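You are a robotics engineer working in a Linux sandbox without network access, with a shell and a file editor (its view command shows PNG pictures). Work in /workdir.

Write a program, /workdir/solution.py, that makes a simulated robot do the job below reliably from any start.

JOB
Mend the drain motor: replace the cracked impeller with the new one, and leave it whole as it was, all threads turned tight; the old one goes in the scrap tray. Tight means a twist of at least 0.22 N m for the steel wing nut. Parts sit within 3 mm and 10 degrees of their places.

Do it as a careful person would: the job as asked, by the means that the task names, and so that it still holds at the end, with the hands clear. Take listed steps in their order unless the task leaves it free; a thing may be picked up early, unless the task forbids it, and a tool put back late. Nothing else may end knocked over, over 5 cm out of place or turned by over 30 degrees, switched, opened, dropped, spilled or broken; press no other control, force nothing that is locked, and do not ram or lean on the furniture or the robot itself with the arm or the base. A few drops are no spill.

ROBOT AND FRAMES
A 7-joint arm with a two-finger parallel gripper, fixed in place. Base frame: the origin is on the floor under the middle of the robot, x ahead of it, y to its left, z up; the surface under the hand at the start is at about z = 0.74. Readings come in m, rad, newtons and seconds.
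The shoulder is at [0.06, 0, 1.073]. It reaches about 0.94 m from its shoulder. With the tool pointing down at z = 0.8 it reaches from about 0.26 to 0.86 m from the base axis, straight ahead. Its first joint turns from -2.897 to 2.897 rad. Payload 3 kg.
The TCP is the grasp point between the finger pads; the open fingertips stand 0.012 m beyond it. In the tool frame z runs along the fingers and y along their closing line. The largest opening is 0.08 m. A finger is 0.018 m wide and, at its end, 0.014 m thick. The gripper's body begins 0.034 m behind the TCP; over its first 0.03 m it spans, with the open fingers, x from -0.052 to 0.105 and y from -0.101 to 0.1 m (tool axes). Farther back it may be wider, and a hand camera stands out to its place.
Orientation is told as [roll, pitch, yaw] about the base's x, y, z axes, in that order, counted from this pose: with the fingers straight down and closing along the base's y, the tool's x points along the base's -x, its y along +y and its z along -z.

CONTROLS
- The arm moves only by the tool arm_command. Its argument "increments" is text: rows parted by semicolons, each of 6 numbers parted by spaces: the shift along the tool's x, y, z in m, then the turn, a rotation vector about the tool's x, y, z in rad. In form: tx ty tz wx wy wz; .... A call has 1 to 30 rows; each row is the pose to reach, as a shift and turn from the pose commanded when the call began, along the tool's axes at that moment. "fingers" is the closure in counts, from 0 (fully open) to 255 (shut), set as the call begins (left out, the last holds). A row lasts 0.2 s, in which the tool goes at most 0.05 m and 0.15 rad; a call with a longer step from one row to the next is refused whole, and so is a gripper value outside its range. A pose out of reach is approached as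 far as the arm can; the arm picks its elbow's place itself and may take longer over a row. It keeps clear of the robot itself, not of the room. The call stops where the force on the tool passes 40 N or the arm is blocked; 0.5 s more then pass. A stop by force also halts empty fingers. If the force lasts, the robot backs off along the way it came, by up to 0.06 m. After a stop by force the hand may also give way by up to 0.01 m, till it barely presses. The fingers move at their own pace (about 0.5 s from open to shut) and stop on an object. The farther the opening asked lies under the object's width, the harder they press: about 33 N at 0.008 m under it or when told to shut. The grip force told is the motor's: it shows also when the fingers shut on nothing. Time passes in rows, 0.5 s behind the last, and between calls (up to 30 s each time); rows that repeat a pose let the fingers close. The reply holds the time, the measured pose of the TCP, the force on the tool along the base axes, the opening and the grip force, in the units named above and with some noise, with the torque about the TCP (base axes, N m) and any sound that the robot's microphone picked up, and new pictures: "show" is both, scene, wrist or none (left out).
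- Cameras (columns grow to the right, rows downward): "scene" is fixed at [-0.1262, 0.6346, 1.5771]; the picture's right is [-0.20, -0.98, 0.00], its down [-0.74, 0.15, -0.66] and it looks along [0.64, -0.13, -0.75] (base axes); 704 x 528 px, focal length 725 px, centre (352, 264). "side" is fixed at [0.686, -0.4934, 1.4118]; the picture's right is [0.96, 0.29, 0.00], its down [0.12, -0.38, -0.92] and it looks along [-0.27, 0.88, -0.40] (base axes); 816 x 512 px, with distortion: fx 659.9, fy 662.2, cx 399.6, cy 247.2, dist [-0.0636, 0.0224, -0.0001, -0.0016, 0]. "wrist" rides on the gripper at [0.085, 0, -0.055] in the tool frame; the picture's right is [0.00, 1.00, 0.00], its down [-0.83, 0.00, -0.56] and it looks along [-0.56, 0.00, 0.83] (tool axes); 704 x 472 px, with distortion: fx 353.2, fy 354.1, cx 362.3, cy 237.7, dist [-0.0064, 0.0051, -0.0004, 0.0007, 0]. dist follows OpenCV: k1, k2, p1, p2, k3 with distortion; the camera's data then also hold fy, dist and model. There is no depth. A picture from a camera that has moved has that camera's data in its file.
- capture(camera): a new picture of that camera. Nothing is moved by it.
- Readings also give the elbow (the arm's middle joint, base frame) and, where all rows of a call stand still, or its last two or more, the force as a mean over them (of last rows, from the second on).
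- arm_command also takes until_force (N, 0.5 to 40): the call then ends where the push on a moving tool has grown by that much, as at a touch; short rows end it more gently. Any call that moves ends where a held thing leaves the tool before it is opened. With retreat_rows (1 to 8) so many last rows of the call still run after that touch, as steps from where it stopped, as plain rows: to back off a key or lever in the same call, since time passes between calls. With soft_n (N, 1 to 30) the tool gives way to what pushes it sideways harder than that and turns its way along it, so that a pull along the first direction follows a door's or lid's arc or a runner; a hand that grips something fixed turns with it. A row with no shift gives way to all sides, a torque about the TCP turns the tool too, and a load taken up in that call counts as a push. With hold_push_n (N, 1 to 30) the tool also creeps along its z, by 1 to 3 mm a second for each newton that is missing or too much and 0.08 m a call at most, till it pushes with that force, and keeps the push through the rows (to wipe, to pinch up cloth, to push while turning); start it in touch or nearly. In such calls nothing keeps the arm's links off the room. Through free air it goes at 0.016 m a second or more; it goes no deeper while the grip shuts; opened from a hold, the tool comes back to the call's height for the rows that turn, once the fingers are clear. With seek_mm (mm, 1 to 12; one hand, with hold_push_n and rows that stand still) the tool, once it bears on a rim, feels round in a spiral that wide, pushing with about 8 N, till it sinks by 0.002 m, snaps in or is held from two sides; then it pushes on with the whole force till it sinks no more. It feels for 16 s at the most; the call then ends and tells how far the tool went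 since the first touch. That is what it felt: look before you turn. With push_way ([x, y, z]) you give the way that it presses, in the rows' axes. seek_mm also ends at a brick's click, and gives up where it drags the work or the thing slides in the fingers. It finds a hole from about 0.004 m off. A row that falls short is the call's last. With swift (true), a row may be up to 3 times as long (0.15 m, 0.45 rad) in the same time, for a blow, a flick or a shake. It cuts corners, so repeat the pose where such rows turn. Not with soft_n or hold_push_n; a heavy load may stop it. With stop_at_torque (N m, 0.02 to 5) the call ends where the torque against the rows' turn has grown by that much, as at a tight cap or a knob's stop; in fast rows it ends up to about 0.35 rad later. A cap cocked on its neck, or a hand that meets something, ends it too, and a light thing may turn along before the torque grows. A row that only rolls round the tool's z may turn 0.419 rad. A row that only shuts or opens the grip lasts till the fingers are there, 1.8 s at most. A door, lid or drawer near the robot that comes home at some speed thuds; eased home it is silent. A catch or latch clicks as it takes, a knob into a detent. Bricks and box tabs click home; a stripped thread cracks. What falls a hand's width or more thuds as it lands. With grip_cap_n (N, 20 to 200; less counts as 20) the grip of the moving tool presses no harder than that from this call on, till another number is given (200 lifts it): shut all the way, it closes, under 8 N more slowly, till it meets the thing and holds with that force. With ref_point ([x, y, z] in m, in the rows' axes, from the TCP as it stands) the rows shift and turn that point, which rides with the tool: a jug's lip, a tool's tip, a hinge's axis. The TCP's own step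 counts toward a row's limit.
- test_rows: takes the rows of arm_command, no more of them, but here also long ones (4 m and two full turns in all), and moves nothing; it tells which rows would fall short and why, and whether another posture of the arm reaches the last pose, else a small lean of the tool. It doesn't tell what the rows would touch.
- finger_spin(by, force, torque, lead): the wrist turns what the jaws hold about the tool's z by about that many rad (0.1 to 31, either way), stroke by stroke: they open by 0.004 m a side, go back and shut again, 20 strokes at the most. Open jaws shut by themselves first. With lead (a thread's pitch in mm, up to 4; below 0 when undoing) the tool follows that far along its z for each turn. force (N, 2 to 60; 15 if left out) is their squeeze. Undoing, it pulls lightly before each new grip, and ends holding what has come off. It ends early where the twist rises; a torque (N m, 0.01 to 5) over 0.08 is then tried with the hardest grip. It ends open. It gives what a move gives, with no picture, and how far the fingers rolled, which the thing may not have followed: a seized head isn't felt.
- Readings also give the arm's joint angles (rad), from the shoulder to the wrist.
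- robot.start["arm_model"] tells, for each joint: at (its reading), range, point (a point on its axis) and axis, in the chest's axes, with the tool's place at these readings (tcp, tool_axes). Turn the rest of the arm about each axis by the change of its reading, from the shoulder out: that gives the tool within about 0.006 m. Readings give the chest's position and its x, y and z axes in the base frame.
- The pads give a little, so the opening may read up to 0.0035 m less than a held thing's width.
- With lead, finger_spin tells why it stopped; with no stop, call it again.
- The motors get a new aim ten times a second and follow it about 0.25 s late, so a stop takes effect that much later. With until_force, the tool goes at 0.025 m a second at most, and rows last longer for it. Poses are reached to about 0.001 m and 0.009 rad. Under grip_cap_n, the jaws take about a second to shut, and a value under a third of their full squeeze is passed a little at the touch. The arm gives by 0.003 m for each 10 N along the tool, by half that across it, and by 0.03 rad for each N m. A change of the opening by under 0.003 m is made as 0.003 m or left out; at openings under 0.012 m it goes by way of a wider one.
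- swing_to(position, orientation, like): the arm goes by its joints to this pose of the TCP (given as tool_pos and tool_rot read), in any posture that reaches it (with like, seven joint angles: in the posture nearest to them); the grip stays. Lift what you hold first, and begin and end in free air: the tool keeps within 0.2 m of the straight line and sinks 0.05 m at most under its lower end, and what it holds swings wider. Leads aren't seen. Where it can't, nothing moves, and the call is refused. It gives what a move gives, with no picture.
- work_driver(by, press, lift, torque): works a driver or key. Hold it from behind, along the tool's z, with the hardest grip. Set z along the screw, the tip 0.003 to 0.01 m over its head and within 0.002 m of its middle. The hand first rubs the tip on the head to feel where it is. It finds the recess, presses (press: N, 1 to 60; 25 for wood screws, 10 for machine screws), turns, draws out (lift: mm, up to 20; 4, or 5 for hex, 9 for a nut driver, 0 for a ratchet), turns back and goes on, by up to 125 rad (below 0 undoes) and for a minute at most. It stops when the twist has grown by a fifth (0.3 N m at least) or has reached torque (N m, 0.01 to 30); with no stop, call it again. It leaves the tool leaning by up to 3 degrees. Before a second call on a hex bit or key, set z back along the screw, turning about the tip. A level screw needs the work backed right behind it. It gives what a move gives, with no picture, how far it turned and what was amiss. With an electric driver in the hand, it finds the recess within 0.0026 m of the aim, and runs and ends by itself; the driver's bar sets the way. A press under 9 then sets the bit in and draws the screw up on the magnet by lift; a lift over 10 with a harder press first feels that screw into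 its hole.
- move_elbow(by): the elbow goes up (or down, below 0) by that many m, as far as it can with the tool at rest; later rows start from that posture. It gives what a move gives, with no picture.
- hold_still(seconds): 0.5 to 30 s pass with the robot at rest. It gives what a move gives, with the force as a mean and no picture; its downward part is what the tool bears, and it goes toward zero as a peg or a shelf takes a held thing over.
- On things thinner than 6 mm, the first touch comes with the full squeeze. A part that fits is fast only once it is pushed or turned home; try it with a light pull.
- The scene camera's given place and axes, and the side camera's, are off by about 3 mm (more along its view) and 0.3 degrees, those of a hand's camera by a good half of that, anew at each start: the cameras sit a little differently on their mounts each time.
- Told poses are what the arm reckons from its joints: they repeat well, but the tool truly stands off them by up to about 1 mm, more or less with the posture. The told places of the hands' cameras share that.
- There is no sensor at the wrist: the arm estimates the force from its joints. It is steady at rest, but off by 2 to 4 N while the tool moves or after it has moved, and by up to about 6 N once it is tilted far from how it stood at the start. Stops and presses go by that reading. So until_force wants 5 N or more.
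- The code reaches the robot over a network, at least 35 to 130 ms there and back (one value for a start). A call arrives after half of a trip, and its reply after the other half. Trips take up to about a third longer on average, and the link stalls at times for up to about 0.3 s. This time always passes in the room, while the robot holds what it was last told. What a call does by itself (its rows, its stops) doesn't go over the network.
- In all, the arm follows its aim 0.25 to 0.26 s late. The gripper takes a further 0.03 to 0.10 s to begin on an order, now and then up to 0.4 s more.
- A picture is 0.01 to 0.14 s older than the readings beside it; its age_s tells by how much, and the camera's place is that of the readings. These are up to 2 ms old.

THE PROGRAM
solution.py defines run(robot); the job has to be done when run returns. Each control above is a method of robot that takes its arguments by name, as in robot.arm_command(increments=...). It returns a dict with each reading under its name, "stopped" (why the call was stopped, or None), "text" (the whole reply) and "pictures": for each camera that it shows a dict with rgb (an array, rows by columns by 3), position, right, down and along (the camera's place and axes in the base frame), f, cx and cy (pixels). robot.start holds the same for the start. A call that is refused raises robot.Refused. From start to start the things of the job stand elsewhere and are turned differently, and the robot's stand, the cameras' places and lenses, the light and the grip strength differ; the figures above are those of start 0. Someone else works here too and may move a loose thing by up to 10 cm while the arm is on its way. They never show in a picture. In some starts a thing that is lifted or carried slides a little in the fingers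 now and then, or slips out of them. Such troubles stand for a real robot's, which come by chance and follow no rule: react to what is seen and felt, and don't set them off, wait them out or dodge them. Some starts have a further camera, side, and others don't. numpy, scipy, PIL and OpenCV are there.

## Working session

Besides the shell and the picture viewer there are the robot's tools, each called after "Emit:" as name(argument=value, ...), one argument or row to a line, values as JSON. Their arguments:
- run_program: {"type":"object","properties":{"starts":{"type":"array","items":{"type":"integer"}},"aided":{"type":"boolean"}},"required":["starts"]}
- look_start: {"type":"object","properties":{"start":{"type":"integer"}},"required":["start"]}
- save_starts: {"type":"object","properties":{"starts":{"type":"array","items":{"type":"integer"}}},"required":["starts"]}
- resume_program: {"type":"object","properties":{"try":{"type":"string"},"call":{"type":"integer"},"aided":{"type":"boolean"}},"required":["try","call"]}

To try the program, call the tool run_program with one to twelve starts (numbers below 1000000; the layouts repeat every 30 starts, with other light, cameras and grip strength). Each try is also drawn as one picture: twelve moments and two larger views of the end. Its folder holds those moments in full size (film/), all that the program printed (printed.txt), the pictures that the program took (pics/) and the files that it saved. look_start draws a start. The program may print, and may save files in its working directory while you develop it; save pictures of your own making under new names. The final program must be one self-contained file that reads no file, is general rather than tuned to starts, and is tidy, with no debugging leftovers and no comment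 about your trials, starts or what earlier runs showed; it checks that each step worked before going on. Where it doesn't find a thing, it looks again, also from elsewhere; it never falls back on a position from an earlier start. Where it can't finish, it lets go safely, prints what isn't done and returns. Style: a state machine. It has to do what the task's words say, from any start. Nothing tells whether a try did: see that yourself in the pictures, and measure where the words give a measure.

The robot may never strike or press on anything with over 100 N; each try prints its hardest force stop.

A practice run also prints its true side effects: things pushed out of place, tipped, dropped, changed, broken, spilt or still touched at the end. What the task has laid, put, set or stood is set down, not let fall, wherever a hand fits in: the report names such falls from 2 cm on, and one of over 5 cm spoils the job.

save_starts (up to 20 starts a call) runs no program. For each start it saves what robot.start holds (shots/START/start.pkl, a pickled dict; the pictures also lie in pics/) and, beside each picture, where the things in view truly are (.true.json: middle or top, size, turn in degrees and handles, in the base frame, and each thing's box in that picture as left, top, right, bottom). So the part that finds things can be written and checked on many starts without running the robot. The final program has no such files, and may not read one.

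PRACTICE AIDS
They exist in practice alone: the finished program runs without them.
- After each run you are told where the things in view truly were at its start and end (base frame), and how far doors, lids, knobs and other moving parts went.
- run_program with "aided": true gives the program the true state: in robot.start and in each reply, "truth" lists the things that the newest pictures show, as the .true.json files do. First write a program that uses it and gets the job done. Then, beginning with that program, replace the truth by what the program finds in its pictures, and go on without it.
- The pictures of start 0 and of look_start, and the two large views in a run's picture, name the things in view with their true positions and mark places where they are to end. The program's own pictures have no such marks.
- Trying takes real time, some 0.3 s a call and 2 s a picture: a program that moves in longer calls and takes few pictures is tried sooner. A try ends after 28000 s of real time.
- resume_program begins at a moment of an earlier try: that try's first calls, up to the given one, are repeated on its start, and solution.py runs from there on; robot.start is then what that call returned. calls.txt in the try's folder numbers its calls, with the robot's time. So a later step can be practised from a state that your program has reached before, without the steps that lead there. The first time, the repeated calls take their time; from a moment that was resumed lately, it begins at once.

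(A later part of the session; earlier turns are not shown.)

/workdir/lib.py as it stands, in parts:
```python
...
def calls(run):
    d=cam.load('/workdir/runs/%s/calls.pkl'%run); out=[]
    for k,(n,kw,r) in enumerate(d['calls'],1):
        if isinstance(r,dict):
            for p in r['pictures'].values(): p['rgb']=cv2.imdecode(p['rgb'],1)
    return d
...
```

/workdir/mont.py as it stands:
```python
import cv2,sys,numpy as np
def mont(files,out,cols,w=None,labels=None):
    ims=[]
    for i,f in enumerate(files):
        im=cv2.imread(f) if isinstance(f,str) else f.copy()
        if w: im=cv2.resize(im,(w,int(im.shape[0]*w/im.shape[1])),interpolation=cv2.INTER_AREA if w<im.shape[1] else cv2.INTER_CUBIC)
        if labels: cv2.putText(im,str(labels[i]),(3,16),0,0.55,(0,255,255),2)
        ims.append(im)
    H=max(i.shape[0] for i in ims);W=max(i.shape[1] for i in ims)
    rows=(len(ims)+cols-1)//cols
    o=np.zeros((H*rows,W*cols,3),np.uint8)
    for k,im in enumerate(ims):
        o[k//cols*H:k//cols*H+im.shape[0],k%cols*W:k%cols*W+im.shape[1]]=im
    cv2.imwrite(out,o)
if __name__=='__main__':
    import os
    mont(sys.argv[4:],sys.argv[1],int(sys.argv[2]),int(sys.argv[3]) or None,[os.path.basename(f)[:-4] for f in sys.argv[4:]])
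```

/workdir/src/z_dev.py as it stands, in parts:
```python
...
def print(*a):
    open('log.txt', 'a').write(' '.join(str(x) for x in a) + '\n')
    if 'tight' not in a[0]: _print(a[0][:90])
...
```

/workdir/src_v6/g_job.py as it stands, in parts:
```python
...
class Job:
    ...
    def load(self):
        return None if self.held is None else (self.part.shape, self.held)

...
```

Emit:
run_program(
  starts=[103,40,41,42,43,44,45,46,47,48,49,50],
)

```text
start 103: the program ran to its end; ended at 307 s after 139 calls; force stops 0; side effects: none; picture: runs/022_start103/film.png
truly, at the start (base frame, m): new impeller middle [0.383, 0.569, 0.754], turned -137.0 degrees; impeller cover middle [0.144, 0.646, 0.859], turned -45.0 degrees; steel wing nut middle [0.115, 0.699, 0.872], turned -45.0 degrees; steel wing nut middle [0.197, 0.617, 0.872], turned -45.0 degrees; scrap tray top [0.247, 0.489, 0.744], turned 61.0 degrees
truly, at the end (base frame, m): new impeller middle [0.383, 0.569, 0.754], turned -137.0 degrees; impeller cover middle [0.144, 0.646, 0.859], turned -45.0 degrees; steel wing nut middle [0.115, 0.699, 0.872], turned -45.0 degrees; steel wing nut middle [0.197, 0.617, 0.872], turned -45.0 degrees; scrap tray top [0.247, 0.489, 0.744], turned 61.0 degrees
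and did not arrive (out of reach).
Trouble: the hand did not arrive (out of reach).
Trouble: the hand did not arrive (out of reach).
Trouble: the hand did not arrive (out of reach).
Trouble: the hand did not arrive (out of reach).
Trouble: the hand did not arrive (out of reach).
Trouble: the hand did not arrive (out of reach).
Trouble: the hand did not arrive (out of reach).
Trouble: the hand did not arrive (out of reach).
Trouble: the hand did not arrive (out of reach).
Trouble: the hand did not arrive (out of reach).
Trouble: the hand did not arrive (out of reach).
Trouble: the hand did not arrive (out of reach).
Trouble: the hand did not arrive (out of reach).
Trouble: the hand did not arrive (out of reach).
Trouble: the hand did not arrive (out of reach).
Trouble: the hand did not arrive (out of reach).
Trouble: the hand did not arrive (out of reach).
Trouble: the hand did not arrive (out of reach).
Trouble: the hand did not arrive (out of reach).
Trouble: the hand did not arrive (out of reach).
Trouble: the hand did not arrive (out of reach).
Trouble: the hand did not arrive (out of reach).
Trouble: the hand did not arrive (out of reach).
Trouble: the hand did not arrive (out of reach).
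Trouble: the hand did not arrive (out of reach).
Trouble: the hand did not arrive (out of reach).
Trouble: the hand did not arrive (out of reach).
Trouble: the hand did not arrive (out of reach).
Trouble: the hand did not arrive (out of reach).
Trouble: the hand did not arrive (out of reach).
Trouble: the hand did not arrive (out of reach).
Trouble: the hand did not arrive (out of reach).
Trouble: the hand did not arrive (out of reach).
Trouble: the hand did not arrive (out of reach).
Trouble: the hand did not arrive (out of reach).
Trouble: the hand did not arrive (out of reach).
Trouble: the hand did not arrive (out of reach).
Trouble: the hand did not arrive (out of reach).
Trouble: the hand did not arrive (out of reach).
Trouble: the hand did not arrive (out of reach).
Trouble: the hand did not arrive (out of reach).
The drain motor is not mended.
Not done: the left wing nut is fast on the pump, not on the bench.
Not done: the right wing nut is fast on the pump, not on the bench.
Not done: the cover is fast on the pump, not on the bench.
Not done: the cracked impeller is fast on the pump, not in the scrap tray.
Not done: the new impeller is not found, not fast on the pump.
Not done: the cover and the wing nuts are not put back over a new impeller.
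real 660 cpu 209

start 40: the program ran to its end; ended at 902 s after 470 calls; force stops 0; side effects: none; picture: runs/022_start40/film.png
truly, at the start (base frame, m): new impeller middle [0.405, 0.356, 0.754], turned -20.0 degrees; impeller cover middle [0.179, 0.54, 0.859], turned -45.0 degrees; steel wing nut middle [0.15, 0.593, 0.872], turned -45.0 degrees; steel wing nut middle [0.232, 0.511, 0.872], turned -45.0 degrees; scrap tray top [0.274, 0.438, 0.744], turned -134.0 degrees
truly, at the end (base frame, m): new impeller middle [0.191, 0.552, 0.84], turned 45.0 degrees; impeller cover middle [0.18, 0.54, 0.859], turned -45.0 degrees; steel wing nut middle [0.15, 0.593, 0.872], turned 121.0 degrees; steel wing nut middle [0.232, 0.511, 0.872], turned 148.0 degrees; cracked impeller middle [0.272, 0.439, 0.758], turned -15.0 degrees; scrap tray top [0.274, 0.438, 0.744], turned -134.0 degrees; scrap tray middle [0.274, 0.438, 0.754], turned -134.0 degrees; drain motor leaflet middle [0.338, 0.694, 0.873], turned -49.0 degrees; feed board middle [0.453, 0.233, 0.746], turned 45.0 degrees; feed board middle [0.506, 0.18, 0.746], turned 45.0 degrees
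The drain motor is mended.
real 1613 cpu 46

start 41: the program ran to its end; ended at 869 s after 454 calls; force stops 0; side effects: none; picture: runs/022_start41/film.png
truly, at the start (base frame, m): new impeller middle [0.501, 0.524, 0.754], turned -5.0 degrees; impeller cover middle [0.215, 0.646, 0.859], turned -45.0 degrees; steel wing nut middle [0.185, 0.699, 0.872], turned -45.0 degrees; steel wing nut middle [0.267, 0.617, 0.872], turned -45.0 degrees; scrap tray top [0.331, 0.508, 0.744], turned -62.0 degrees
truly, at the end (base frame, m): new impeller middle [0.226, 0.658, 0.84], turned 45.0 degrees; impeller cover middle [0.214, 0.645, 0.859], turned -45.0 degrees; steel wing nut middle [0.185, 0.699, 0.872], turned 142.0 degrees; steel wing nut middle [0.267, 0.617, 0.872], turned 147.0 degrees; cracked impeller middle [0.332, 0.509, 0.758], turned -60.0 degrees; scrap tray top [0.331, 0.508, 0.744], turned -62.0 degrees; scrap tray middle [0.331, 0.508, 0.754], turned -62.0 degrees; feed board middle [0.488, 0.339, 0.746], turned 45.0 degrees; feed board middle [0.541, 0.286, 0.746], turned 45.0 degrees; drain motor leaflet middle [0.394, 0.804, 0.873], turned -44.0 degrees
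Trouble: the hand did not arrive (stopped in row 1: the arm was blocked (arm near the robo
Trouble: the hand did not arrive (stopped in row 1: the arm was blocked (arm near the robo
Trouble: the hand did not arrive (stopped in row 1: the arm was blocked (arm near the robo
Trouble: the hand did not arrive (stopped in row 1: the arm was blocked (arm near the robo
Trouble: the hand did not arrive (stopped in row 1: the arm was blocked (arm near the robo
Trouble: the hand did not arrive (stopped in row 2: the arm was blocked (arm near the robo
Trouble: the hand did not arrive (stopped in row 1: the arm was blocked (arm near the robo
Trouble: the hand did not arrive (stopped in row 1: the arm was blocked (arm near the robo
Trouble: the hand did not arrive (out of reach).
The drain motor is mended.
real 1542 cpu 46

start 42: the program ran to its end; ended at 890 s after 480 calls; force stops 0; side effects: none; picture: runs/022_start42/film.png
truly, at the start (base frame, m): new impeller middle [0.478, 0.555, 0.754], turned -69.0 degrees; impeller cover middle [0.25, 0.611, 0.859], turned -45.0 degrees; steel wing nut middle [0.221, 0.663, 0.872], turned -45.0 degrees; steel wing nut middle [0.303, 0.581, 0.872], turned -45.0 degrees; scrap tray top [0.359, 0.466, 0.744], turned -99.0 degrees; feed board middle [0.523, 0.304, 0.746], turned 45.0 degrees; feed board middle [0.576, 0.251, 0.746], turned 45.0 degrees; pressure bar middle [0.622, 0.205, 0.747], turned 45.0 degrees; top bridge middle [0.682, 0.146, 0.75], turned 45.0 degrees; scrap tray middle [0.359, 0.466, 0.754], turned -99.0 degrees
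truly, at the end (base frame, m): new impeller middle [0.262, 0.622, 0.84], turned -45.0 degrees; impeller cover middle [0.251, 0.611, 0.859], turned -45.0 degrees; steel wing nut middle [0.221, 0.663, 0.872], turned 135.0 degrees; steel wing nut middle [0.303, 0.581, 0.872], turned 159.0 degrees; cracked impeller middle [0.358, 0.466, 0.758], turned -60.0 degrees; scrap tray top [0.359, 0.466, 0.744], turned -99.0 degrees; scrap tray middle [0.359, 0.466, 0.754], turned -99.0 degrees; feed board middle [0.523, 0.304, 0.746], turned 45.0 degrees; feed board middle [0.576, 0.251, 0.746], turned 45.0 degrees
The drain motor is mended.
real 1603 cpu 56

start 43: the program ran to its end; ended at 888 s after 475 calls; force stops 0; side effects: none; picture: runs/022_start43/film.png
truly, at the start (base frame, m): new impeller middle [0.383, 0.569, 0.754], turned -137.0 degrees; impeller cover middle [0.144, 0.646, 0.859], turned -45.0 degrees; steel wing nut middle [0.115, 0.699, 0.872], turned -45.0 degrees; steel wing nut middle [0.197, 0.617, 0.872], turned -45.0 degrees; scrap tray top [0.247, 0.489, 0.744], turned 61.0 degrees
truly, at the end (base frame, m): new impeller middle [0.155, 0.658, 0.84], turned -135.0 degrees; impeller cover middle [0.144, 0.647, 0.859], turned -45.0 degrees; steel wing nut middle [0.115, 0.699, 0.872], turned 146.0 degrees; steel wing nut middle [0.197, 0.617, 0.872], turned 175.0 degrees; cracked impeller middle [0.248, 0.489, 0.758], turned -60.0 degrees; scrap tray top [0.247, 0.489, 0.744], turned 61.0 degrees; scrap tray middle [0.247, 0.489, 0.754], turned 61.0 degrees; feed board middle [0.417, 0.339, 0.746], turned 45.0 degrees; feed board middle [0.47, 0.286, 0.746], turned 45.0 degrees; pressure bar middle [0.516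, 0.24, 0.747], turned 45.0 degrees
The drain motor is mended.
real 1581 cpu 50

start 44: the program ran to its end; ended at 902 s after 477 calls; force stops 0; side effects: none; picture: runs/022_start44/film.png
truly, at the start (base frame, m): new impeller middle [0.405, 0.449, 0.754], turned 31.0 degrees; impeller cover middle [0.25, 0.682, 0.859], turned -45.0 degrees; steel wing nut middle [0.221, 0.734, 0.872], turned -45.0 degrees; steel wing nut middle [0.303, 0.652, 0.872], turned -45.0 degrees; scrap tray top [0.35, 0.575, 0.744], turned 40.0 degrees
truly, at the end (base frame, m): new impeller middle [0.262, 0.693, 0.84], turned 45.0 degrees; impeller cover middle [0.251, 0.682, 0.859], turned -45.0 degrees; steel wing nut middle [0.221, 0.734, 0.872], turned 137.0 degrees; steel wing nut middle [0.303, 0.652, 0.872], turned 162.0 degrees; cracked impeller middle [0.351, 0.576, 0.758], turned -15.0 degrees; scrap tray top [0.35, 0.575, 0.744], turned 40.0 degrees; scrap tray middle [0.35, 0.575, 0.754], turned 40.0 degrees; drain motor leaflet middle [0.397, 0.832, 0.873], turned -55.0 degrees; feed board middle [0.523, 0.375, 0.746], turned 45.0 degrees; feed board middle [0.576, 0.322, 0.746], turned 45.0 degrees
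The drain motor is mended.
real 1573 cpu 50

start 45: the program ran to its end; ended at 952 s after 517 calls; force stops 0; side effects: none; picture: runs/022_start45/film.png
truly, at the start (base frame, m): new impeller middle [0.358, 0.368, 0.754], turned 151.0 degrees; impeller cover middle [0.25, 0.611, 0.859], turned -45.0 degrees; steel wing nut middle [0.221, 0.663, 0.872], turned -45.0 degrees; steel wing nut middle [0.303, 0.581, 0.872], turned -45.0 degrees; feed board middle [0.523, 0.304, 0.746], turned 45.0 degrees; feed board middle [0.576, 0.251, 0.746], turned 45.0 degrees; pressure bar middle [0.622, 0.205, 0.747], turned 45.0 degrees; top bridge middle [0.682, 0.146, 0.75], turned 45.0 degrees
truly, at the end (base frame, m): new impeller middle [0.262, 0.623, 0.84], turned 135.0 degrees; impeller cover middle [0.25, 0.612, 0.859], turned -45.0 degrees; steel wing nut middle [0.221, 0.663, 0.872], turned 119.0 degrees; steel wing nut middle [0.303, 0.581, 0.872], turned 138.0 degrees; cracked impeller middle [0.4, 0.557, 0.758], turned -60.0 degrees; scrap tray top [0.4, 0.557, 0.744], turned 89.0 degrees; scrap tray middle [0.4, 0.557, 0.754], turned 89.0 degrees; feed board middle [0.523, 0.304, 0.746], turned 45.0 degrees; drain motor leaflet middle [0.424, 0.839, 0.873], turned -45.0 degrees; feed board middle [0.576, 0.251, 0.746], turned 45.0 degrees
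The drain motor is mended.
real 1679 cpu 72

start 46: the program ran to its end; ended at 1169 s after 599 calls; force stops 0; side effects: none; picture: runs/022_start46/film.png
truly, at the start (base frame, m): new impeller middle [0.467, 0.617, 0.754], turned -147.0 degrees; impeller cover middle [0.286, 0.646, 0.859], turned -45.0 degrees; steel wing nut middle [0.256, 0.699, 0.872], turned -45.0 degrees; steel wing nut middle [0.338, 0.617, 0.872], turned -45.0 degrees; scrap tray top [0.571, 0.523, 0.744], turned 141.0 degrees; feed board middle [0.559, 0.339, 0.746], turned 45.0 degrees
truly, at the end (base frame, m): new impeller middle [0.297, 0.658, 0.84], turned -135.0 degrees; impeller cover middle [0.286, 0.647, 0.859], turned -45.0 degrees; steel wing nut middle [0.256, 0.699, 0.872], turned 134.0 degrees; steel wing nut middle [0.338, 0.617, 0.872], turned -36.0 degrees; cracked impeller middle [0.57, 0.525, 0.758], turned -75.0 degrees; scrap tray top [0.571, 0.523, 0.744], turned 141.0 degrees; scrap tray middle [0.571, 0.523, 0.754], turned 141.0 degrees; feed board middle [0.559, 0.339, 0.746], turned 45.0 degrees; wringer leaflet middle [0.851, 0.476, 0.873], turned -45.0 degrees; feed board middle [0.612, 0.286, 0.746], turned 45.0 degrees; pressure bar middle [0.658, 0.24, 0.747], turned 45.0 degrees
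Trouble: the cover is not in the fingers.
Trouble: the left wing nut is not in the fingers.
Trouble: the left wing nut is not in the fingers.
The drain motor is mended.
real 1914 cpu 116

start 47: the program ran to its end; ended at 876 s after 463 calls; force stops 0; side effects: none; picture: runs/022_start47/film.png
truly, at the start (base frame, m): new impeller middle [0.786, 0.153, 0.754], turned 83.0 degrees; impeller cover middle [0.659, 0.205, 0.859], turned -90.0 degrees; steel wing nut middle [0.675, 0.263, 0.872], turned -90.0 degrees; steel wing nut middle [0.675, 0.147, 0.872], turned -90.0 degrees; scrap tray top [0.731, -0.01, 0.744], turned 45.0 degrees
truly, at the end (base frame, m): new impeller middle [0.675, 0.205, 0.84], turned 0.0 degrees; impeller cover middle [0.659, 0.206, 0.859], turned -90.0 degrees; steel wing nut middle [0.675, 0.263, 0.872], turned 79.0 degrees; steel wing nut middle [0.675, 0.147, 0.872], turned 95.0 degrees; cracked impeller middle [0.731, -0.009, 0.758], turned -105.0 degrees; scrap tray top [0.731, -0.01, 0.744], turned 45.0 degrees; scrap tray middle [0.731, -0.01, 0.754], turned 45.0 degrees; feed board middle [0.635, -0.205, 0.746], turned 0.0 degrees; feed board middle [0.635, -0.28, 0.746], turned 0.0 degrees; drain motor leaflet middle [0.939, 0.205, 0.873], turned -90.0 degrees; wringer leaflet middle [0.939, -0.315, 0.873], turned -90.0 degrees
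The drain motor is mended.
real 1569 cpu 52

start 48: the program ran to its end; ended at 969 s after 530 calls; force stops 0; side effects: none; picture: runs/022_start48/film.png
truly, at the start (base frame, m): new impeller middle [0.393, 0.565, 0.754], turned -156.0 degrees; impeller cover middle [0.215, 0.575, 0.859], turned -45.0 degrees; steel wing nut middle [0.185, 0.628, 0.872], turned -45.0 degrees; steel wing nut middle [0.267, 0.546, 0.872], turned -45.0 degrees; scrap tray top [0.307, 0.427, 0.744], turned -176.0 degrees; scrap tray middle [0.307, 0.427, 0.754], turned -176.0 degrees
truly, at the end (base frame, m): new impeller middle [0.226, 0.587, 0.84], turned -135.0 degrees; impeller cover middle [0.214, 0.575, 0.859], turned -45.0 degrees; steel wing nut middle [0.185, 0.628, 0.872], turned 126.0 degrees; steel wing nut middle [0.267, 0.546, 0.872], turned 140.0 degrees; cracked impeller middle [0.308, 0.428, 0.758], turned -45.0 degrees; scrap tray top [0.307, 0.427, 0.744], turned -176.0 degrees; scrap tray middle [0.307, 0.427, 0.754], turned -176.0 degrees; feed board middle [0.488, 0.269, 0.746], turned 45.0 degrees; feed board middle [0.541, 0.216, 0.746], turned 45.0 degrees
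Trouble: the hand did not arrive (stopped in row 17: the held thing left the tool; the com
The drain motor is mended.
real 1691 cpu 55

start 49: the program ran to its end; ended at 887 s after 491 calls; force stops 0; side effects: none; picture: runs/022_start49/film.png
truly, at the start (base frame, m): new impeller middle [0.411, 0.572, 0.754], turned -177.0 degrees; impeller cover middle [0.286, 0.646, 0.859], turned -45.0 degrees; steel wing nut middle [0.256, 0.699, 0.872], turned -45.0 degrees; steel wing nut middle [0.338, 0.617, 0.872], turned -45.0 degrees; scrap tray top [0.491, 0.449, 0.744], turned 147.0 degrees
truly, at the end (base frame, m): new impeller middle [0.297, 0.658, 0.84], turned -135.0 degrees; impeller cover middle [0.285, 0.646, 0.859], turned -45.0 degrees; steel wing nut middle [0.256, 0.699, 0.872], turned 121.0 degrees; steel wing nut middle [0.338, 0.617, 0.872], turned 134.0 degrees; cracked impeller middle [0.492, 0.448, 0.758], turned -75.0 degrees; scrap tray top [0.491, 0.449, 0.744], turned 147.0 degrees; scrap tray middle [0.491, 0.449, 0.754], turned 147.0 degrees; feed board middle [0.559, 0.339, 0.746], turned 45.0 degrees; feed board middle [0.612, 0.286, 0.746], turned 45.0 degrees; pressure bar middle [0.658, 0.24, 0.747], turned 45.0 degrees; wringer leaflet middle [0.851, 0.476, 0.873], turned -45.0 degrees; top bridge middle [0.717, 0.181, 0.75], turned 45.0 degrees
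The drain motor is mended.
real 1590 cpu 49

start 50: the program ran to its end; ended at 947 s after 528 calls; force stops 0; side effects: none; picture: runs/022_start50/film.png
truly, at the start (base frame, m): new impeller middle [0.616, 0.254, 0.754], turned -64.0 degrees; impeller cover middle [0.595, 0.159, 0.859], turned 0.0 degrees; steel wing nut middle [0.537, 0.175, 0.872], turned 0.0 degrees; steel wing nut middle [0.653, 0.175, 0.872], turned 0.0 degrees; scrap tray top [0.788, 0.132, 0.744], turned 11.0 degrees
truly, at the end (base frame, m): new impeller middle [0.595, 0.175, 0.84], turned -180.0 degrees; impeller cover middle [0.595, 0.159, 0.859], turned 0.0 degrees; steel wing nut middle [0.537, 0.175, 0.872], turned -110.0 degrees; steel wing nut middle [0.653, 0.175, 0.872], turned -88.0 degrees; cracked impeller middle [0.79, 0.132, 0.758], turned -15.0 degrees; scrap tray top [0.788, 0.132, 0.744], turned 11.0 degrees; scrap tray middle [0.788, 0.132, 0.754], turned 11.0 degrees; feed board middle [1.005, 0.135, 0.746], turned 90.0 degrees; drain motor leaflet middle [0.648, 0.424, 0.873], turned 4.0 degrees; feed board middle [1.08, 0.135, 0.746], turned 90.0 degrees
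The drain motor is mended.
real 1687 cpu 63
```

```bash
cd /workdir; cat > t38.py <<'EOF'
from lib import *
for run,n0 in (('022_start103',6),('022_start41',36),('022_start40',6)):
  d=calls(run); s=d['start']; print(run,s['tool_pos'],s['joint angles'])
  for k in range(n0):
    n,kw,r=d['calls'][k]
    if isinstance(r,str): print(k+1,n,kw,'REFUSED',r[:400]); continue
    print(k+1,n,len(kw.get('increments','').split(';')),r['tool_pos'],r['tool_rot'],r['joint angles'],r['force'],r['stopped'],[l[:150] for l in r['text'].split('\n') if 'reach' in l or 'swung' in l or 'heard' in l])
EOF
python3 t38.py | cut -c1-420
```

```text
022_start103 [-0.1642, 0.3762, 1.0983] [1.005, -0.649, 0.946, 2.342, 0.541, 1.264, 1.662]
1 arm_command 3 [-0.1644, 0.3761, 1.1498] [0.0, 0.0, 0.0] [1.007, -0.665, 0.881, 2.236, 0.506, 1.393, 1.672] [1.1, -1.3, 0.1] None []
2 swing_to {'position': [0.03102430908297496, 0.541942083434136, 1.15], 'orientation': [0.0, 0.0, 0.7813156649847853], 'like': [1.6242217036671713, 0.0, 0.0, 2.1, 0.0, 1.2, 0.8429060386823859]} REFUSED it found no way there; nothing moved
3 arm_command 8 [-0.0337, 0.4873, 1.1503] [0.0, -0.002, 0.522] [-0.119, -1.407, 1.012, 1.976, 1.168, 1.998, 0.387] [0.2, -0.9, 0.5] None ["out of reach, approached as far as the arm can: row 5 (row 5: the arm would meet the robot's body; short by 0.012 m and 0.035 rad)"]
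4 arm_command 2 [-0.0339, 0.4871, 1.1492] [0.002, -0.004, 0.522] [-0.117, -1.408, 1.014, 1.979, 1.169, 1.995, 0.389] [0.2, -1.3, 0.8] None []
5 swing_to {'position': [0.03102430908297496, 0.541942083434136, 1.15], 'orientation': [0.0, 0.0, 0.7813156649847853], 'like': [1.6242217036671713, 0.0, 0.0, 2.1, 0.0, 1.2, 0.8429060386823859]} REFUSED it found no way there; nothing moved
6 arm_command 4 [-0.033, 0.4874, 1.1493] [0.002, -0.004, 0.522] [-0.119, -1.407, 1.014, 1.977, 1.169, 1.995, 0.387] [-0.6, -0.2, 0.7] None ["out of reach, approached as far as the arm can: row 1 (row 1: the arm would meet the robot's body; short by 0.027 m and 0.087 rad)"]
022_start41 [-0.1682, 0.466, 1.0951] [1.522, -0.117, 0.489, 2.126, 0.061, 1.121, 1.977]
1 arm_command 3 [-0.168, 0.466, 1.095] [0.0, 0.0, 0.004] [1.522, -0.117, 0.489, 2.128, 0.061, 1.121, 1.977] [1.2, 1.0, 0.4] stopped in row 1: the arm was blocked (arm near the robot's body); the commanded pose is now the measured one []
2 arm_command 3 [-0.168, 0.466, 1.0949] [0.0, -0.002, 0.004] [1.52, -0.119, 0.489, 2.128, 0.061, 1.121, 1.977] [0.5, 0.9, 0.7] stopped in row 1: the arm was blocked (arm near the robot's body); the commanded pose is now the measured one []
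3 arm_command 3 [-0.168, 0.466, 1.0949] [0.0, -0.002, 0.004] [1.518, -0.119, 0.49, 2.128, 0.061, 1.121, 1.977] [1.1, 0.0, 1.1] stopped in row 1: the arm was blocked (arm near the robot's body); the commanded pose is now the measured one []
4 arm_command 3 [-0.168, 0.466, 1.0949] [0.0, -0.002, 0.004] [1.518, -0.119, 0.49, 2.128, 0.061, 1.121, 1.977] [0.6, 1.3, 0.3] stopped in row 1: the arm was blocked (arm near the robot's body); the commanded pose is now the measured one []
5 arm_command 3 [-0.168, 0.466, 1.0949] [0.0, -0.002, 0.004] [1.517, -0.119, 0.492, 2.128, 0.061, 1.121, 1.977] [0.1, 0.2, 2.2] stopped in row 1: the arm was blocked (arm near the robot's body); the commanded pose is now the measured one []
6 arm_command 3 [-0.169, 0.4658, 1.1111] [0.002, 0.0, 0.002] [1.625, -0.126, 0.386, 2.098, 0.051, 1.157, 1.986] [0.9, 0.2, 1.4] stopped in row 2: the arm was blocked (arm near the robot's body); the commanded pose is now the measured one []
7 arm_command 2 [-0.1686, 0.4657, 1.1103] [0.0, 0.0, 0.004] [1.623, -0.124, 0.387, 2.098, 0.051, 1.157, 1.986] [0.1, -0.5, 1.5] stopped in row 1: the arm was blocked (arm near the robot's body); the commanded pose is now the measured one []
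8 arm_command 2 [-0.1686, 0.4657, 1.1103] [0.0, 0.0, 0.004] [1.621, -0.124, 0.389, 2.098, 0.051, 1.159, 1.986] [-0.2, 0.7, 0.8] stopped in row 1: the arm was blocked (arm near the robot's body); the commanded pose is now the measured one []
9 arm_command 2 [-0.1685, 0.4657, 1.1502] [0.0, 0.0, 0.004] [1.728, -0.138, 0.283, 2.018, 0.04, 1.257, 1.993] [0.0, -1.4, 1.4] None []
10 swing_to 1 [0.1118, 0.5344, 1.1502] [-0.002, 0.002, 0.776] [1.452, -0.075, 0.021, 1.951, 0.002, 1.267, 0.695] [0.5, 0.2, 0.0] None []
11 arm_command 2 [0.1117, 0.5344, 1.1503] [-0.002, 0.002, 0.776] [1.452, -0.075, 0.023, 1.953, 0.002, 1.267, 0.696] [0.3, 0.2, -0.1] None []
12 arm_command 1 [0.1117, 0.5345, 1.1502] [-0.002, 0.002, 0.776] [1.452, -0.075, 0.023, 1.953, 0.002, 1.267, 0.696] [0.4, 0.2, 0.0] None []
13 arm_command 7 [0.223, 0.6559, 1.0395] [0.004, 0.002, 0.114] [1.368, 0.415, -0.051, 1.578, 0.026, 1.145, 1.199] [-0.2, 0.1, 1.2] None []
14 arm_command 1 [0.2226, 0.6558, 1.0399] [0.006, 0.002, 0.115] [1.368, 0.415, -0.051, 1.58, 0.024, 1.143, 1.197] [0.7, -0.3, 1.0] None []
15 arm_command 17 [0.2227, 0.6562, 0.9603] [-0.005, -0.002, 2.115] [1.126, 0.504, 0.239, 1.667, -0.141, 0.983, -0.703] [0.3, -0.3, 1.2] None []
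16 arm_command 1 [0.2226, 0.6562, 0.9604] [-0.005, -0.002, 2.114] [1.126, 0.504, 0.237, 1.667, -0.141, 0.983, -0.702] [0.3, -0.3, 1.4] None []
17 arm_command 17 [0.2232, 0.6561, 0.9606] [0.002, 0.002, -2.171] [0.85, 0.569, 0.571, 1.655, -0.351, 1.021, -2.578] [0.1, 0.4, 2.0] None []
18 arm_command 1 [0.2232, 0.6561, 0.9605] [0.002, 0.002, -2.169] [0.85, 0.569, 0.571, 1.655, -0.351, 1.021, -2.58] [0.0, 0.4, 2.0] None []
19 move_elbow 1 [0.2228, 0.6562, 0.9605] [0.0, 0.002, -2.171] [0.988, 0.529, 0.401, 1.66, -0.239, 0.998, -2.642] [0.1, 0.5, 1.6] None ['out of reach, approached as far as the arm can: row 1']
20 arm_command 15 [0.1843, 0.6986, 0.9677] [0.002, 0.0, 2.354] [1.293, 0.6, 0.129, 1.478, -0.082, 1.07, -0.916] [0.4, 1.2, 0.8] None []
21 arm_command 1 [0.1845, 0.6985, 0.9676] [0.002, 0.0, 2.356] [1.293, 0.6, 0.129, 1.478, -0.082, 1.07, -0.916] [0.4, 1.3, 0.8] None []
22 arm_command 3 [0.1841, 0.6989, 0.9119] [0.002, 0.002, 2.381] [1.316, 0.668, 0.099, 1.513, -0.075, 0.967, -0.944] [-0.4, -0.1, 1.6] None []
23 arm_command 1 [0.1841, 0.6988, 0.912] [0.002, 0.002, 2.381] [1.316, 0.668, 0.099, 1.513, -0.075, 0.967, -0.944] [-0.4, 0.0, 1.7] None []
24 arm_command 2 [0.184, 0.6986, 0.9119] [-0.005, -0.003, 2.372] [1.316, 0.663, 0.098, 1.524, -0.073, 0.953, -0.935] [0.3, -0.8, 1.9] None []
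25 arm_command 9 [0.1846, 0.6991, 0.8769] [0.002, 0.002, 2.372] [1.314, 0.721, 0.099, 1.52, -0.084, 0.908, -0.93] [0.1, -0.2, 1.5] None []
26 arm_command 2 [0.1846, 0.6991, 0.8771] [0.002, 0.002, 2.372] [1.314, 0.719, 0.099, 1.52, -0.084, 0.909, -0.93] [0.0, -0.1, 1.6] None []
27 arm_command 1 [0.1842, 0.6987, 0.8771] [0.004, 0.002, 2.372] [1.314, 0.719, 0.099, 1.522, -0.084, 0.909, -0.93] [-1.3, -2.9, 3.0] None []
28 arm_command 4 [0.1842, 0.6987, 0.8774] [0.002, 0.0, -2.531] [1.121, 0.747, 0.342, 1.518, -0.29, 0.927, -2.197] [-1.1, 1.0, 1.6] None []
29 arm_command 2 [0.1842, 0.6987, 0.8774] [0.002, 0.0, -2.533] [1.122, 0.747, 0.342, 1.518, -0.29, 0.927, -2.196] [-1.0, 2.0, -3.5] None []
30 arm_command 11 [0.1842, 0.6988, 0.9019] [0.005, -0.002, 0.6] [1.555, 0.686, -0.201, 1.525, 0.159, 0.942, 0.705] [-0.2, -0.1, 0.0] None []
31 arm_command 2 [0.1847, 0.6984, 0.8772] [0.002, 0.0, 0.609] [1.546, 0.723, -0.188, 1.525, 0.161, 0.906, 0.695] [-0.8, 0.1, 1.5] None []
32 arm_command 1 [0.1845, 0.6986, 0.8771] [0.002, 0.0, 0.609] [1.546, 0.724, -0.188, 1.525, 0.161, 0.906, 0.695] [-0.7, 1.2, 1.8] None []
33 arm_command 8 [0.1839, 0.6985, 0.8777] [0.002, 0.0, -2.531] [1.1, 0.752, 0.372, 1.517, -0.316, 0.932, -2.185] [0.2, -4.3, 1.5] None []
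34 arm_command 2 [0.1839, 0.6985, 0.8777] [0.002, 0.0, -2.531] [1.1, 0.752, 0.372, 1.518, -0.316, 0.934, -2.183] [0.7, 1.5, -6.5] None []
35 arm_command 11 [0.1841, 0.6992, 0.9021] [0.005, 0.002, 0.609] [1.532, 0.686, -0.173, 1.518, 0.14, 0.948, 0.709] [0.8, 1.2, 0.8] None []
36 arm_command 2 [0.1839, 0.6989, 0.8775] [0.004, 0.002, 0.613] [1.525, 0.721, -0.162, 1.525, 0.141, 0.904, 0.702] [-0.7, 0.4, 0.6] None []
022_start40 [0.0021, 0.4143, 1.144] [0.986, -0.55, 0.606, 2.321, 0.314, 1.302, 1.433]
1 arm_command 2 [0.0022, 0.4143, 1.1503] [0.0, 0.0, 0.002] [0.984, -0.553, 0.602, 2.307, 0.312, 1.316, 1.433] [0.7, -0.3, -0.2] None []
2 swing_to 1 [0.0708, 0.4256, 1.1496] [0.0, 0.0, 0.796] [1.492, -0.419, 0.047, 2.3, 0.019, 1.26, 0.733] [0.7, 0.0, -0.6] None []
3 arm_command 2 [0.0711, 0.4258, 1.1503] [0.0, -0.002, 0.783] [1.487, -0.419, 0.049, 2.299, 0.021, 1.262, 0.742] [0.7, -0.5, -1.1] None []
4 arm_command 1 [0.0712, 0.4258, 1.1504] [0.0, -0.002, 0.783] [1.487, -0.419, 0.049, 2.299, 0.021, 1.262, 0.742] [0.7, -0.5, -1.1] None []
5 arm_command 7 [0.1909, 0.5517, 1.04] [0.002, -0.004, 0.126] [1.321, 0.086, 0.017, 2.044, -0.005, 1.009, 1.216] [0.2, 0.3, -0.9] None []
6 arm_command 1 [0.1906, 0.5516, 1.0402] [0.002, -0.004, 0.127] [1.323, 0.086, 0.017, 2.046, -0.005, 1.009, 1.216] [0.2, 0.2, -0.9] None []
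```

View /workdir/runs/022_start103/film.png

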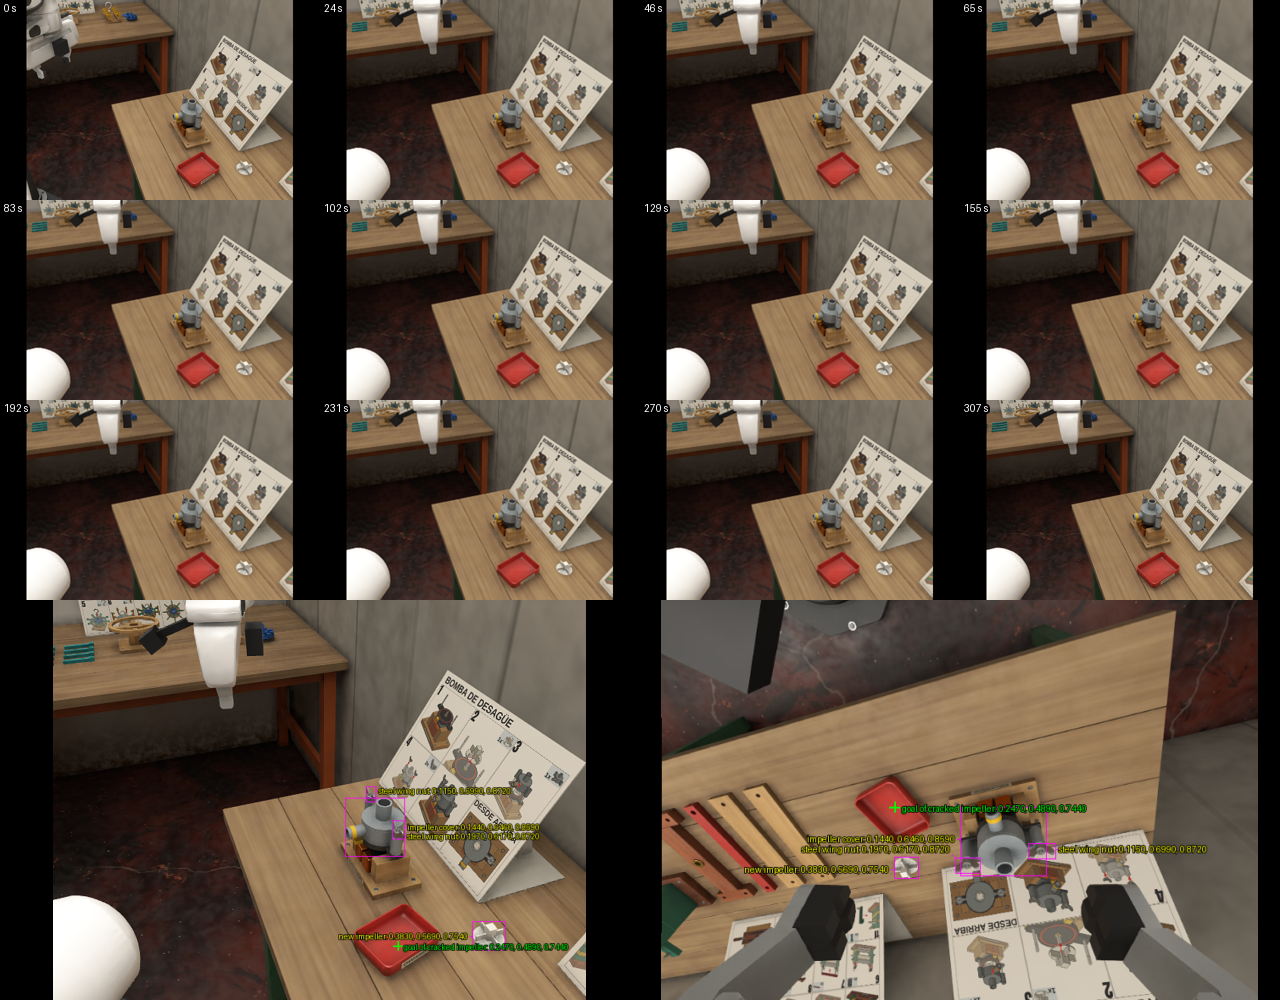

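```bash
cd /workdir; cat > t39.py <<'EOF'
from lib import *
for run in ('022_start103','022_start41'):
  d=calls(run); s=d['start']; print(s['elbow']); print({k:np.round(v,3).tolist() for k,v in s['arm_model'].items() if not isinstance(v,str)}); print(s['text'][-400:])
  print({n:np.round(p['position'],2) for n,p in s['pictures'].items()})
print(d['calls'][0][2]['text'])
EOF
python3 t39.py; grep -h -c 'near the robo\|meet the robot' runs/0{16,17,19,20,21,22}_*/calls.txt | tr '\n' ' '
```

```text
[-0.0779, -0.0932, 1.3541]
0 0 0 0 0 0 0 0 0 0 0 0 0 0 0 0 0 0 0 0 0 0 0 0 0 0 0 0 0 0 0 0 0 0 0 0 0 0 0 0 0 0 0 0 0 0 0 0 0 0 0 0 0 0 0 0 0 0 Traceback (most recent call last):
  File "/workdir/t39.py", line 3, in <module>
    d=calls(run); s=d['start']; print(s['elbow']); print({k:np.round(v,3).tolist() for k,v in s['arm_model'].items() if not isinstance(v,str)}); print(s['text'][-400:])
                                                            ~~~~~~~~^^^^^
    return _wrapfunc(a, 'round', decimals=decimals, out=out)
    return _wrapit(obj, method, *args, **kwds)
    result = getattr(arr, method)(*args, **kwds)
numpy._core._exceptions._UFuncOutputCastingError: Cannot cast ufunc 'multiply' output from dtype('float64') to dtype('bool') with casting rule 'same_kind'
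```

```bash
cd /workdir; cat > t39.py <<'EOF'
from lib import *
import pickle,glob
for f in sorted(glob.glob('runs/022_*/calls.pkl')):
  d=pickle.load(open(f,'rb')); s=d['start']
  n=sum(isinstance(r,dict) and ("robot's body" in r['text']) for _,_,r in d['calls'])
  print(f[9:17],n,np.array(s['tool_pos']),np.array(s['elbow']),{n:np.round(p['position'],2) for n,p in s['pictures'].items() if n!='wrist'})
for k in range(40):
  s=pickle.load(open('shots/%d/start.pkl'%k,'rb')); print(k,{n:np.round(p['position'],2) for n,p in s['pictures'].items() if n!='wrist'})
print(s['arm_model'])
ims=[]
for run in ('022_start103','022_start41'):
  d=calls(run); s=d['start']
  ims.append(np.hstack([cv2.resize(np.asarray(s['pictures'][n]['rgb'])[:,:,::-1] if n in s['pictures'] else np.zeros((9,9,3),np.uint8),(700,480)) for n in ('scene','wrist','side')]))
cv2.imwrite('o.png',np.vstack(ims))
EOF
python3 t39.py | cut -c1-1500
```

```text
start103 46 [-0.164  0.376  1.098] [-0.078 -0.093  1.354] {'scene': array([ 0.38, -0.1 ,  1.45]), 'side': array([-0.72,  0.7 ,  1.29])}
start40/ 0 [0.002 0.414 1.144] [-0.038 -0.064  1.378] {'scene': array([ 0.29, -0.06,  1.59]), 'side': array([ 0.42, -0.63,  1.35])}
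start41/ 8 [-0.168  0.466  1.095] [0.023 0.037 1.395] {'scene': array([-0.41,  0.63,  1.57]), 'side': array([ 0.64, -0.2 ,  1.2 ])}
start42/ 0 [0.434 0.218 1.089] [ 0.029 -0.016  1.398] {'scene': array([-0.36,  0.56,  1.48]), 'side': array([ 0.59, -0.31,  1.11])}
start43/ 0 [-0.019  0.504  1.157] [-0.024  0.024  1.388] {'scene': array([ 0.27, -0.02,  1.5 ]), 'side': array([-1.  ,  0.71,  1.31])}
start44/ 0 [0.118 0.464 1.126] [ 0.045 -0.006  1.399] {'scene': array([-0.42,  0.85,  1.89]), 'side': array([-0.45,  0.93,  1.21])}
start45/ 2 [0.402 0.134 1.075] [-0.035 -0.032  1.384] {'scene': array([-0.56,  0.74,  1.85]), 'side': array([-1.07,  1.12,  1.64])}
start46/ 0 [0.257 0.41  1.069] [ 0.057 -0.004  1.4  ] {'scene': array([0.41, 0.01, 1.59]), 'side': array([-0.38,  0.98,  1.21])}
start47/ 0 [0.361 0.38  1.071] [0.073 0.018 1.399] {'scene': array([ 0.42, -0.29,  1.64]), 'side': array([ 0.02, -0.4 ,  1.16])}
start48/ 0 [0.279 0.397 1.139] [ 0.056 -0.025  1.399] {'scene': array([-0.41,  0.61,  1.47]), 'side': array([ 0.2 , -0.26,  1.23])}
start49/ 0 [-0.085  0.446  1.17 ] [ 0.017 -0.023  1.396] {'scene': array([ 0.4 , -0.06,  1.63]), 'side': array([-0.53,  0.82,  1.12])}
start50/ 0 [0.444 0.154 1.155] [-0.002 -0.021  1.393] {'scene': array([ 1.18, -0.03,  1.52]), 'side': array([ 1.7 , -0.24,  1.21])}
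0 {'scene': array([-0.13,  0.63,  1.58]), 'side': array([ 0.69, -0.49,  1.41])}
1 {'scene': array([-0.49,  0.58,  1.83]), 'side': array([ 0.65, -0.39,  1.09])}
2 {'scene': array([ 0.15, -0.16,  1.37]), 'side': array([-0.52,  0.8 ,  1.2 ])}
3 {'scene': array([-0.52,  0.55,  1.78]), 'side': array([ 0.57, -0.29,  1.12])}
4 {'scene': array([ 0.48, -0.12,  1.88]), 'side': array([ 0.42, -0.23,  1.11])}
5 {'scene': array([-0.7 ,  0.54,  2.2 ]), 'side': array([ 0.45, -0.41,  1.21])}
6 {'scene': array([-0.47,  0.57,  1.47]), 'side': array([ 0.18, -0.36,  1.22])}
7 {'scene': array([-0.29,  0.62,  1.93]), 'side': array([ 0.42, -0.34,  1.15])}
8 {'scene': array([ 0.39, -0.14,  1.51]), 'side': array([-0.81,  0.66,  1.33])}
9 {'scene': array([-0.06,  0.53,  1.61]), 'side': array([ 0.7 , -0.28,  1.15])}
10 {'scene': array([ 0.2 , -0.35,  1.39]), 'side': array([-0.5 ,  0.69,  1.26])}
11 {'scene': array([-0.4 ,  0.74,  1.43]), 'side': array([ 0.36, -0.2 ,  1.3 ])}
12 {'scene': array([-0.33,  0.92,  1.36]), 'side': array([ 0.39, -0.25,  1.24])}
13 {'scene': array([-0.44,  0.66,  1.57]), 'side': array([ 0.45, -0.13,  1.2 ])}
14 {'scene': array([0.31, 0.02, 1.57]), 'side': array([-0.51,  0.72,  1.27])}
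15 {'scene': array([ 0.27, -0.23,  1.4 ]), 'side': array([ 0.84, -0.86,  1.54])}
16 {'scene': array([ 0.52, -0.16,  1.38]), 'side': array([ 1.05, -0.84,  1.22])}
17 {'scene': array([0.34, 0.58, 1.57]), 'side': array([ 0.1 , -0.41,  1.21])}
18 {'scene': array([-0.32,  0.79,  1.48]), 'side': array([ 0.4 , -0.24,  1.3 ])}
19 {'scene': array([-0.38,  0.69,  1.37]), 'side': array([ 0.46, -0.24,  1.15])}
20 {'scene': array([ 1.06, -0.13,  1.64]), 'side': array([ 1.68, -0.12,  1.41])}
21 {'scene': array([-0.43,  0.69,  1.83]), 'side': array([ 0.69, -0.32,  1.14])}
22 {'scene': array([ 0.31, -0.08,  1.53]), 'side': array([ 0.59, -0.57,  1.18])}
23 {'scene': array([0.33, 0.47, 1.63]), 'side': array([ 0.  , -0.94,  1.32])}
24 {'scene': array([-0.3 ,  0.51,  1.56]), 'side': array([ 0.79, -0.6 ,  1.33])}
25 {'scene': array([0.24, 0.82, 1.9 ]), 'side': array([ 0.2 , -0.78,  1.4 ])}
26 {'scene': array([0.07, 0.94, 1.76]), 'side': array([ 0.03, -0.51,  1.2 ])}
27 {'scene': array([ 0.5 , -0.34,  1.73]), 'side': array([ 0.7 , -0.17,  1.13])}
28 {'scene': array([-0.29,  0.71,  1.5 ]), 'side': array([ 0.72, -0.26,  1.11])}
29 {'scene': array([ 0.64, -0.15,  1.4 ]), 'side': array([-0.76,  0.58,  1.23])}
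30 {'scene': array([0.53, 0.03, 1.64]), 'side': array([ 0.55, -0.6 ,  1.39])}
31 {'scene': array([ 0.38, -0.12,  1.53]), 'side': array([ 0.31, -0.7 ,  1.13])}
32 {'scene': array([-0.47,  0.68,  1.38]), 'side': array([ 0.21, -0.28,  1.22])}
33 {'scene': array([ 0.56, -0.08,  1.41]), 'side': array([-0.79,  0.81,  1.26])}
34 {'scene': array([-0.35,  0.8 ,  1.39]), 'side': array([ 0.71, -0.6 ,  1.22])}
35 {'scene': array([ 0.34, -0.23,  1.53]), 'side': array([-0.46,  0.71,  1.12])}
36 {'scene': array([-0.34,  0.92,  1.47]), 'side': array([ 0.37, -0.37,  1.21])}
37 {'scene': array([-0.12,  0.7 ,  1.58]), 'side': array([-0.73,  0.76,  1.25])}
38 {'scene': array([-0.27,  0.71,  1.44]), 'side': array([-0.84,  0.49,  1.16])}
39 {'scene': array([ 0.71, -0.07,  1.53]), 'side': array([-0.37,  0.42,  1.19])}
{'at': [0.36949, -0.6463, 0.03997, 2.49181, 0.02513, 1.29591, 0.39462], 'range': [[-2.86234, 2.86234], [-1.72788, 1.72788], [-2.86234, 2.86234], [0.10472, 3.03687], [-2.86234, 2.86234], [-0.57596, 3.12414], [-3.64774, 2.07694]], 'point': [[0.06, 0.0, 0.0], [0.06, 0.0, 0.0], [-0.1175, -0.0687, 0.2523], [-0.0573, -0.0419, 0.3019], [0.3038, 0.1107, 0.277], [0.3038, 0.1107, 0.277], [0.385, 0.1446, 0.17]], 'axis': [[0.0, 0.0, 1.0], [-0.3612, 0.9325, 0.0], [-0.5616, -0.2175, 0.7983], [-0.3907, 0.9202, -0.0241], [0.8884, 0.3701, -0.2715], [-0.3845, 0.9231, 0.0001], [-0.0002, 0.0, -1.0]], 'slides': [False, False, False, False, False, False, False], 'tcp': [0.385, 0.1446, 0.07], 'tool_axes': [[-1.0, -0.0001, 0.0002], [-0.0001, 1.0, 0.0], [-0.0002, 0.0, -1.0]]}
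```

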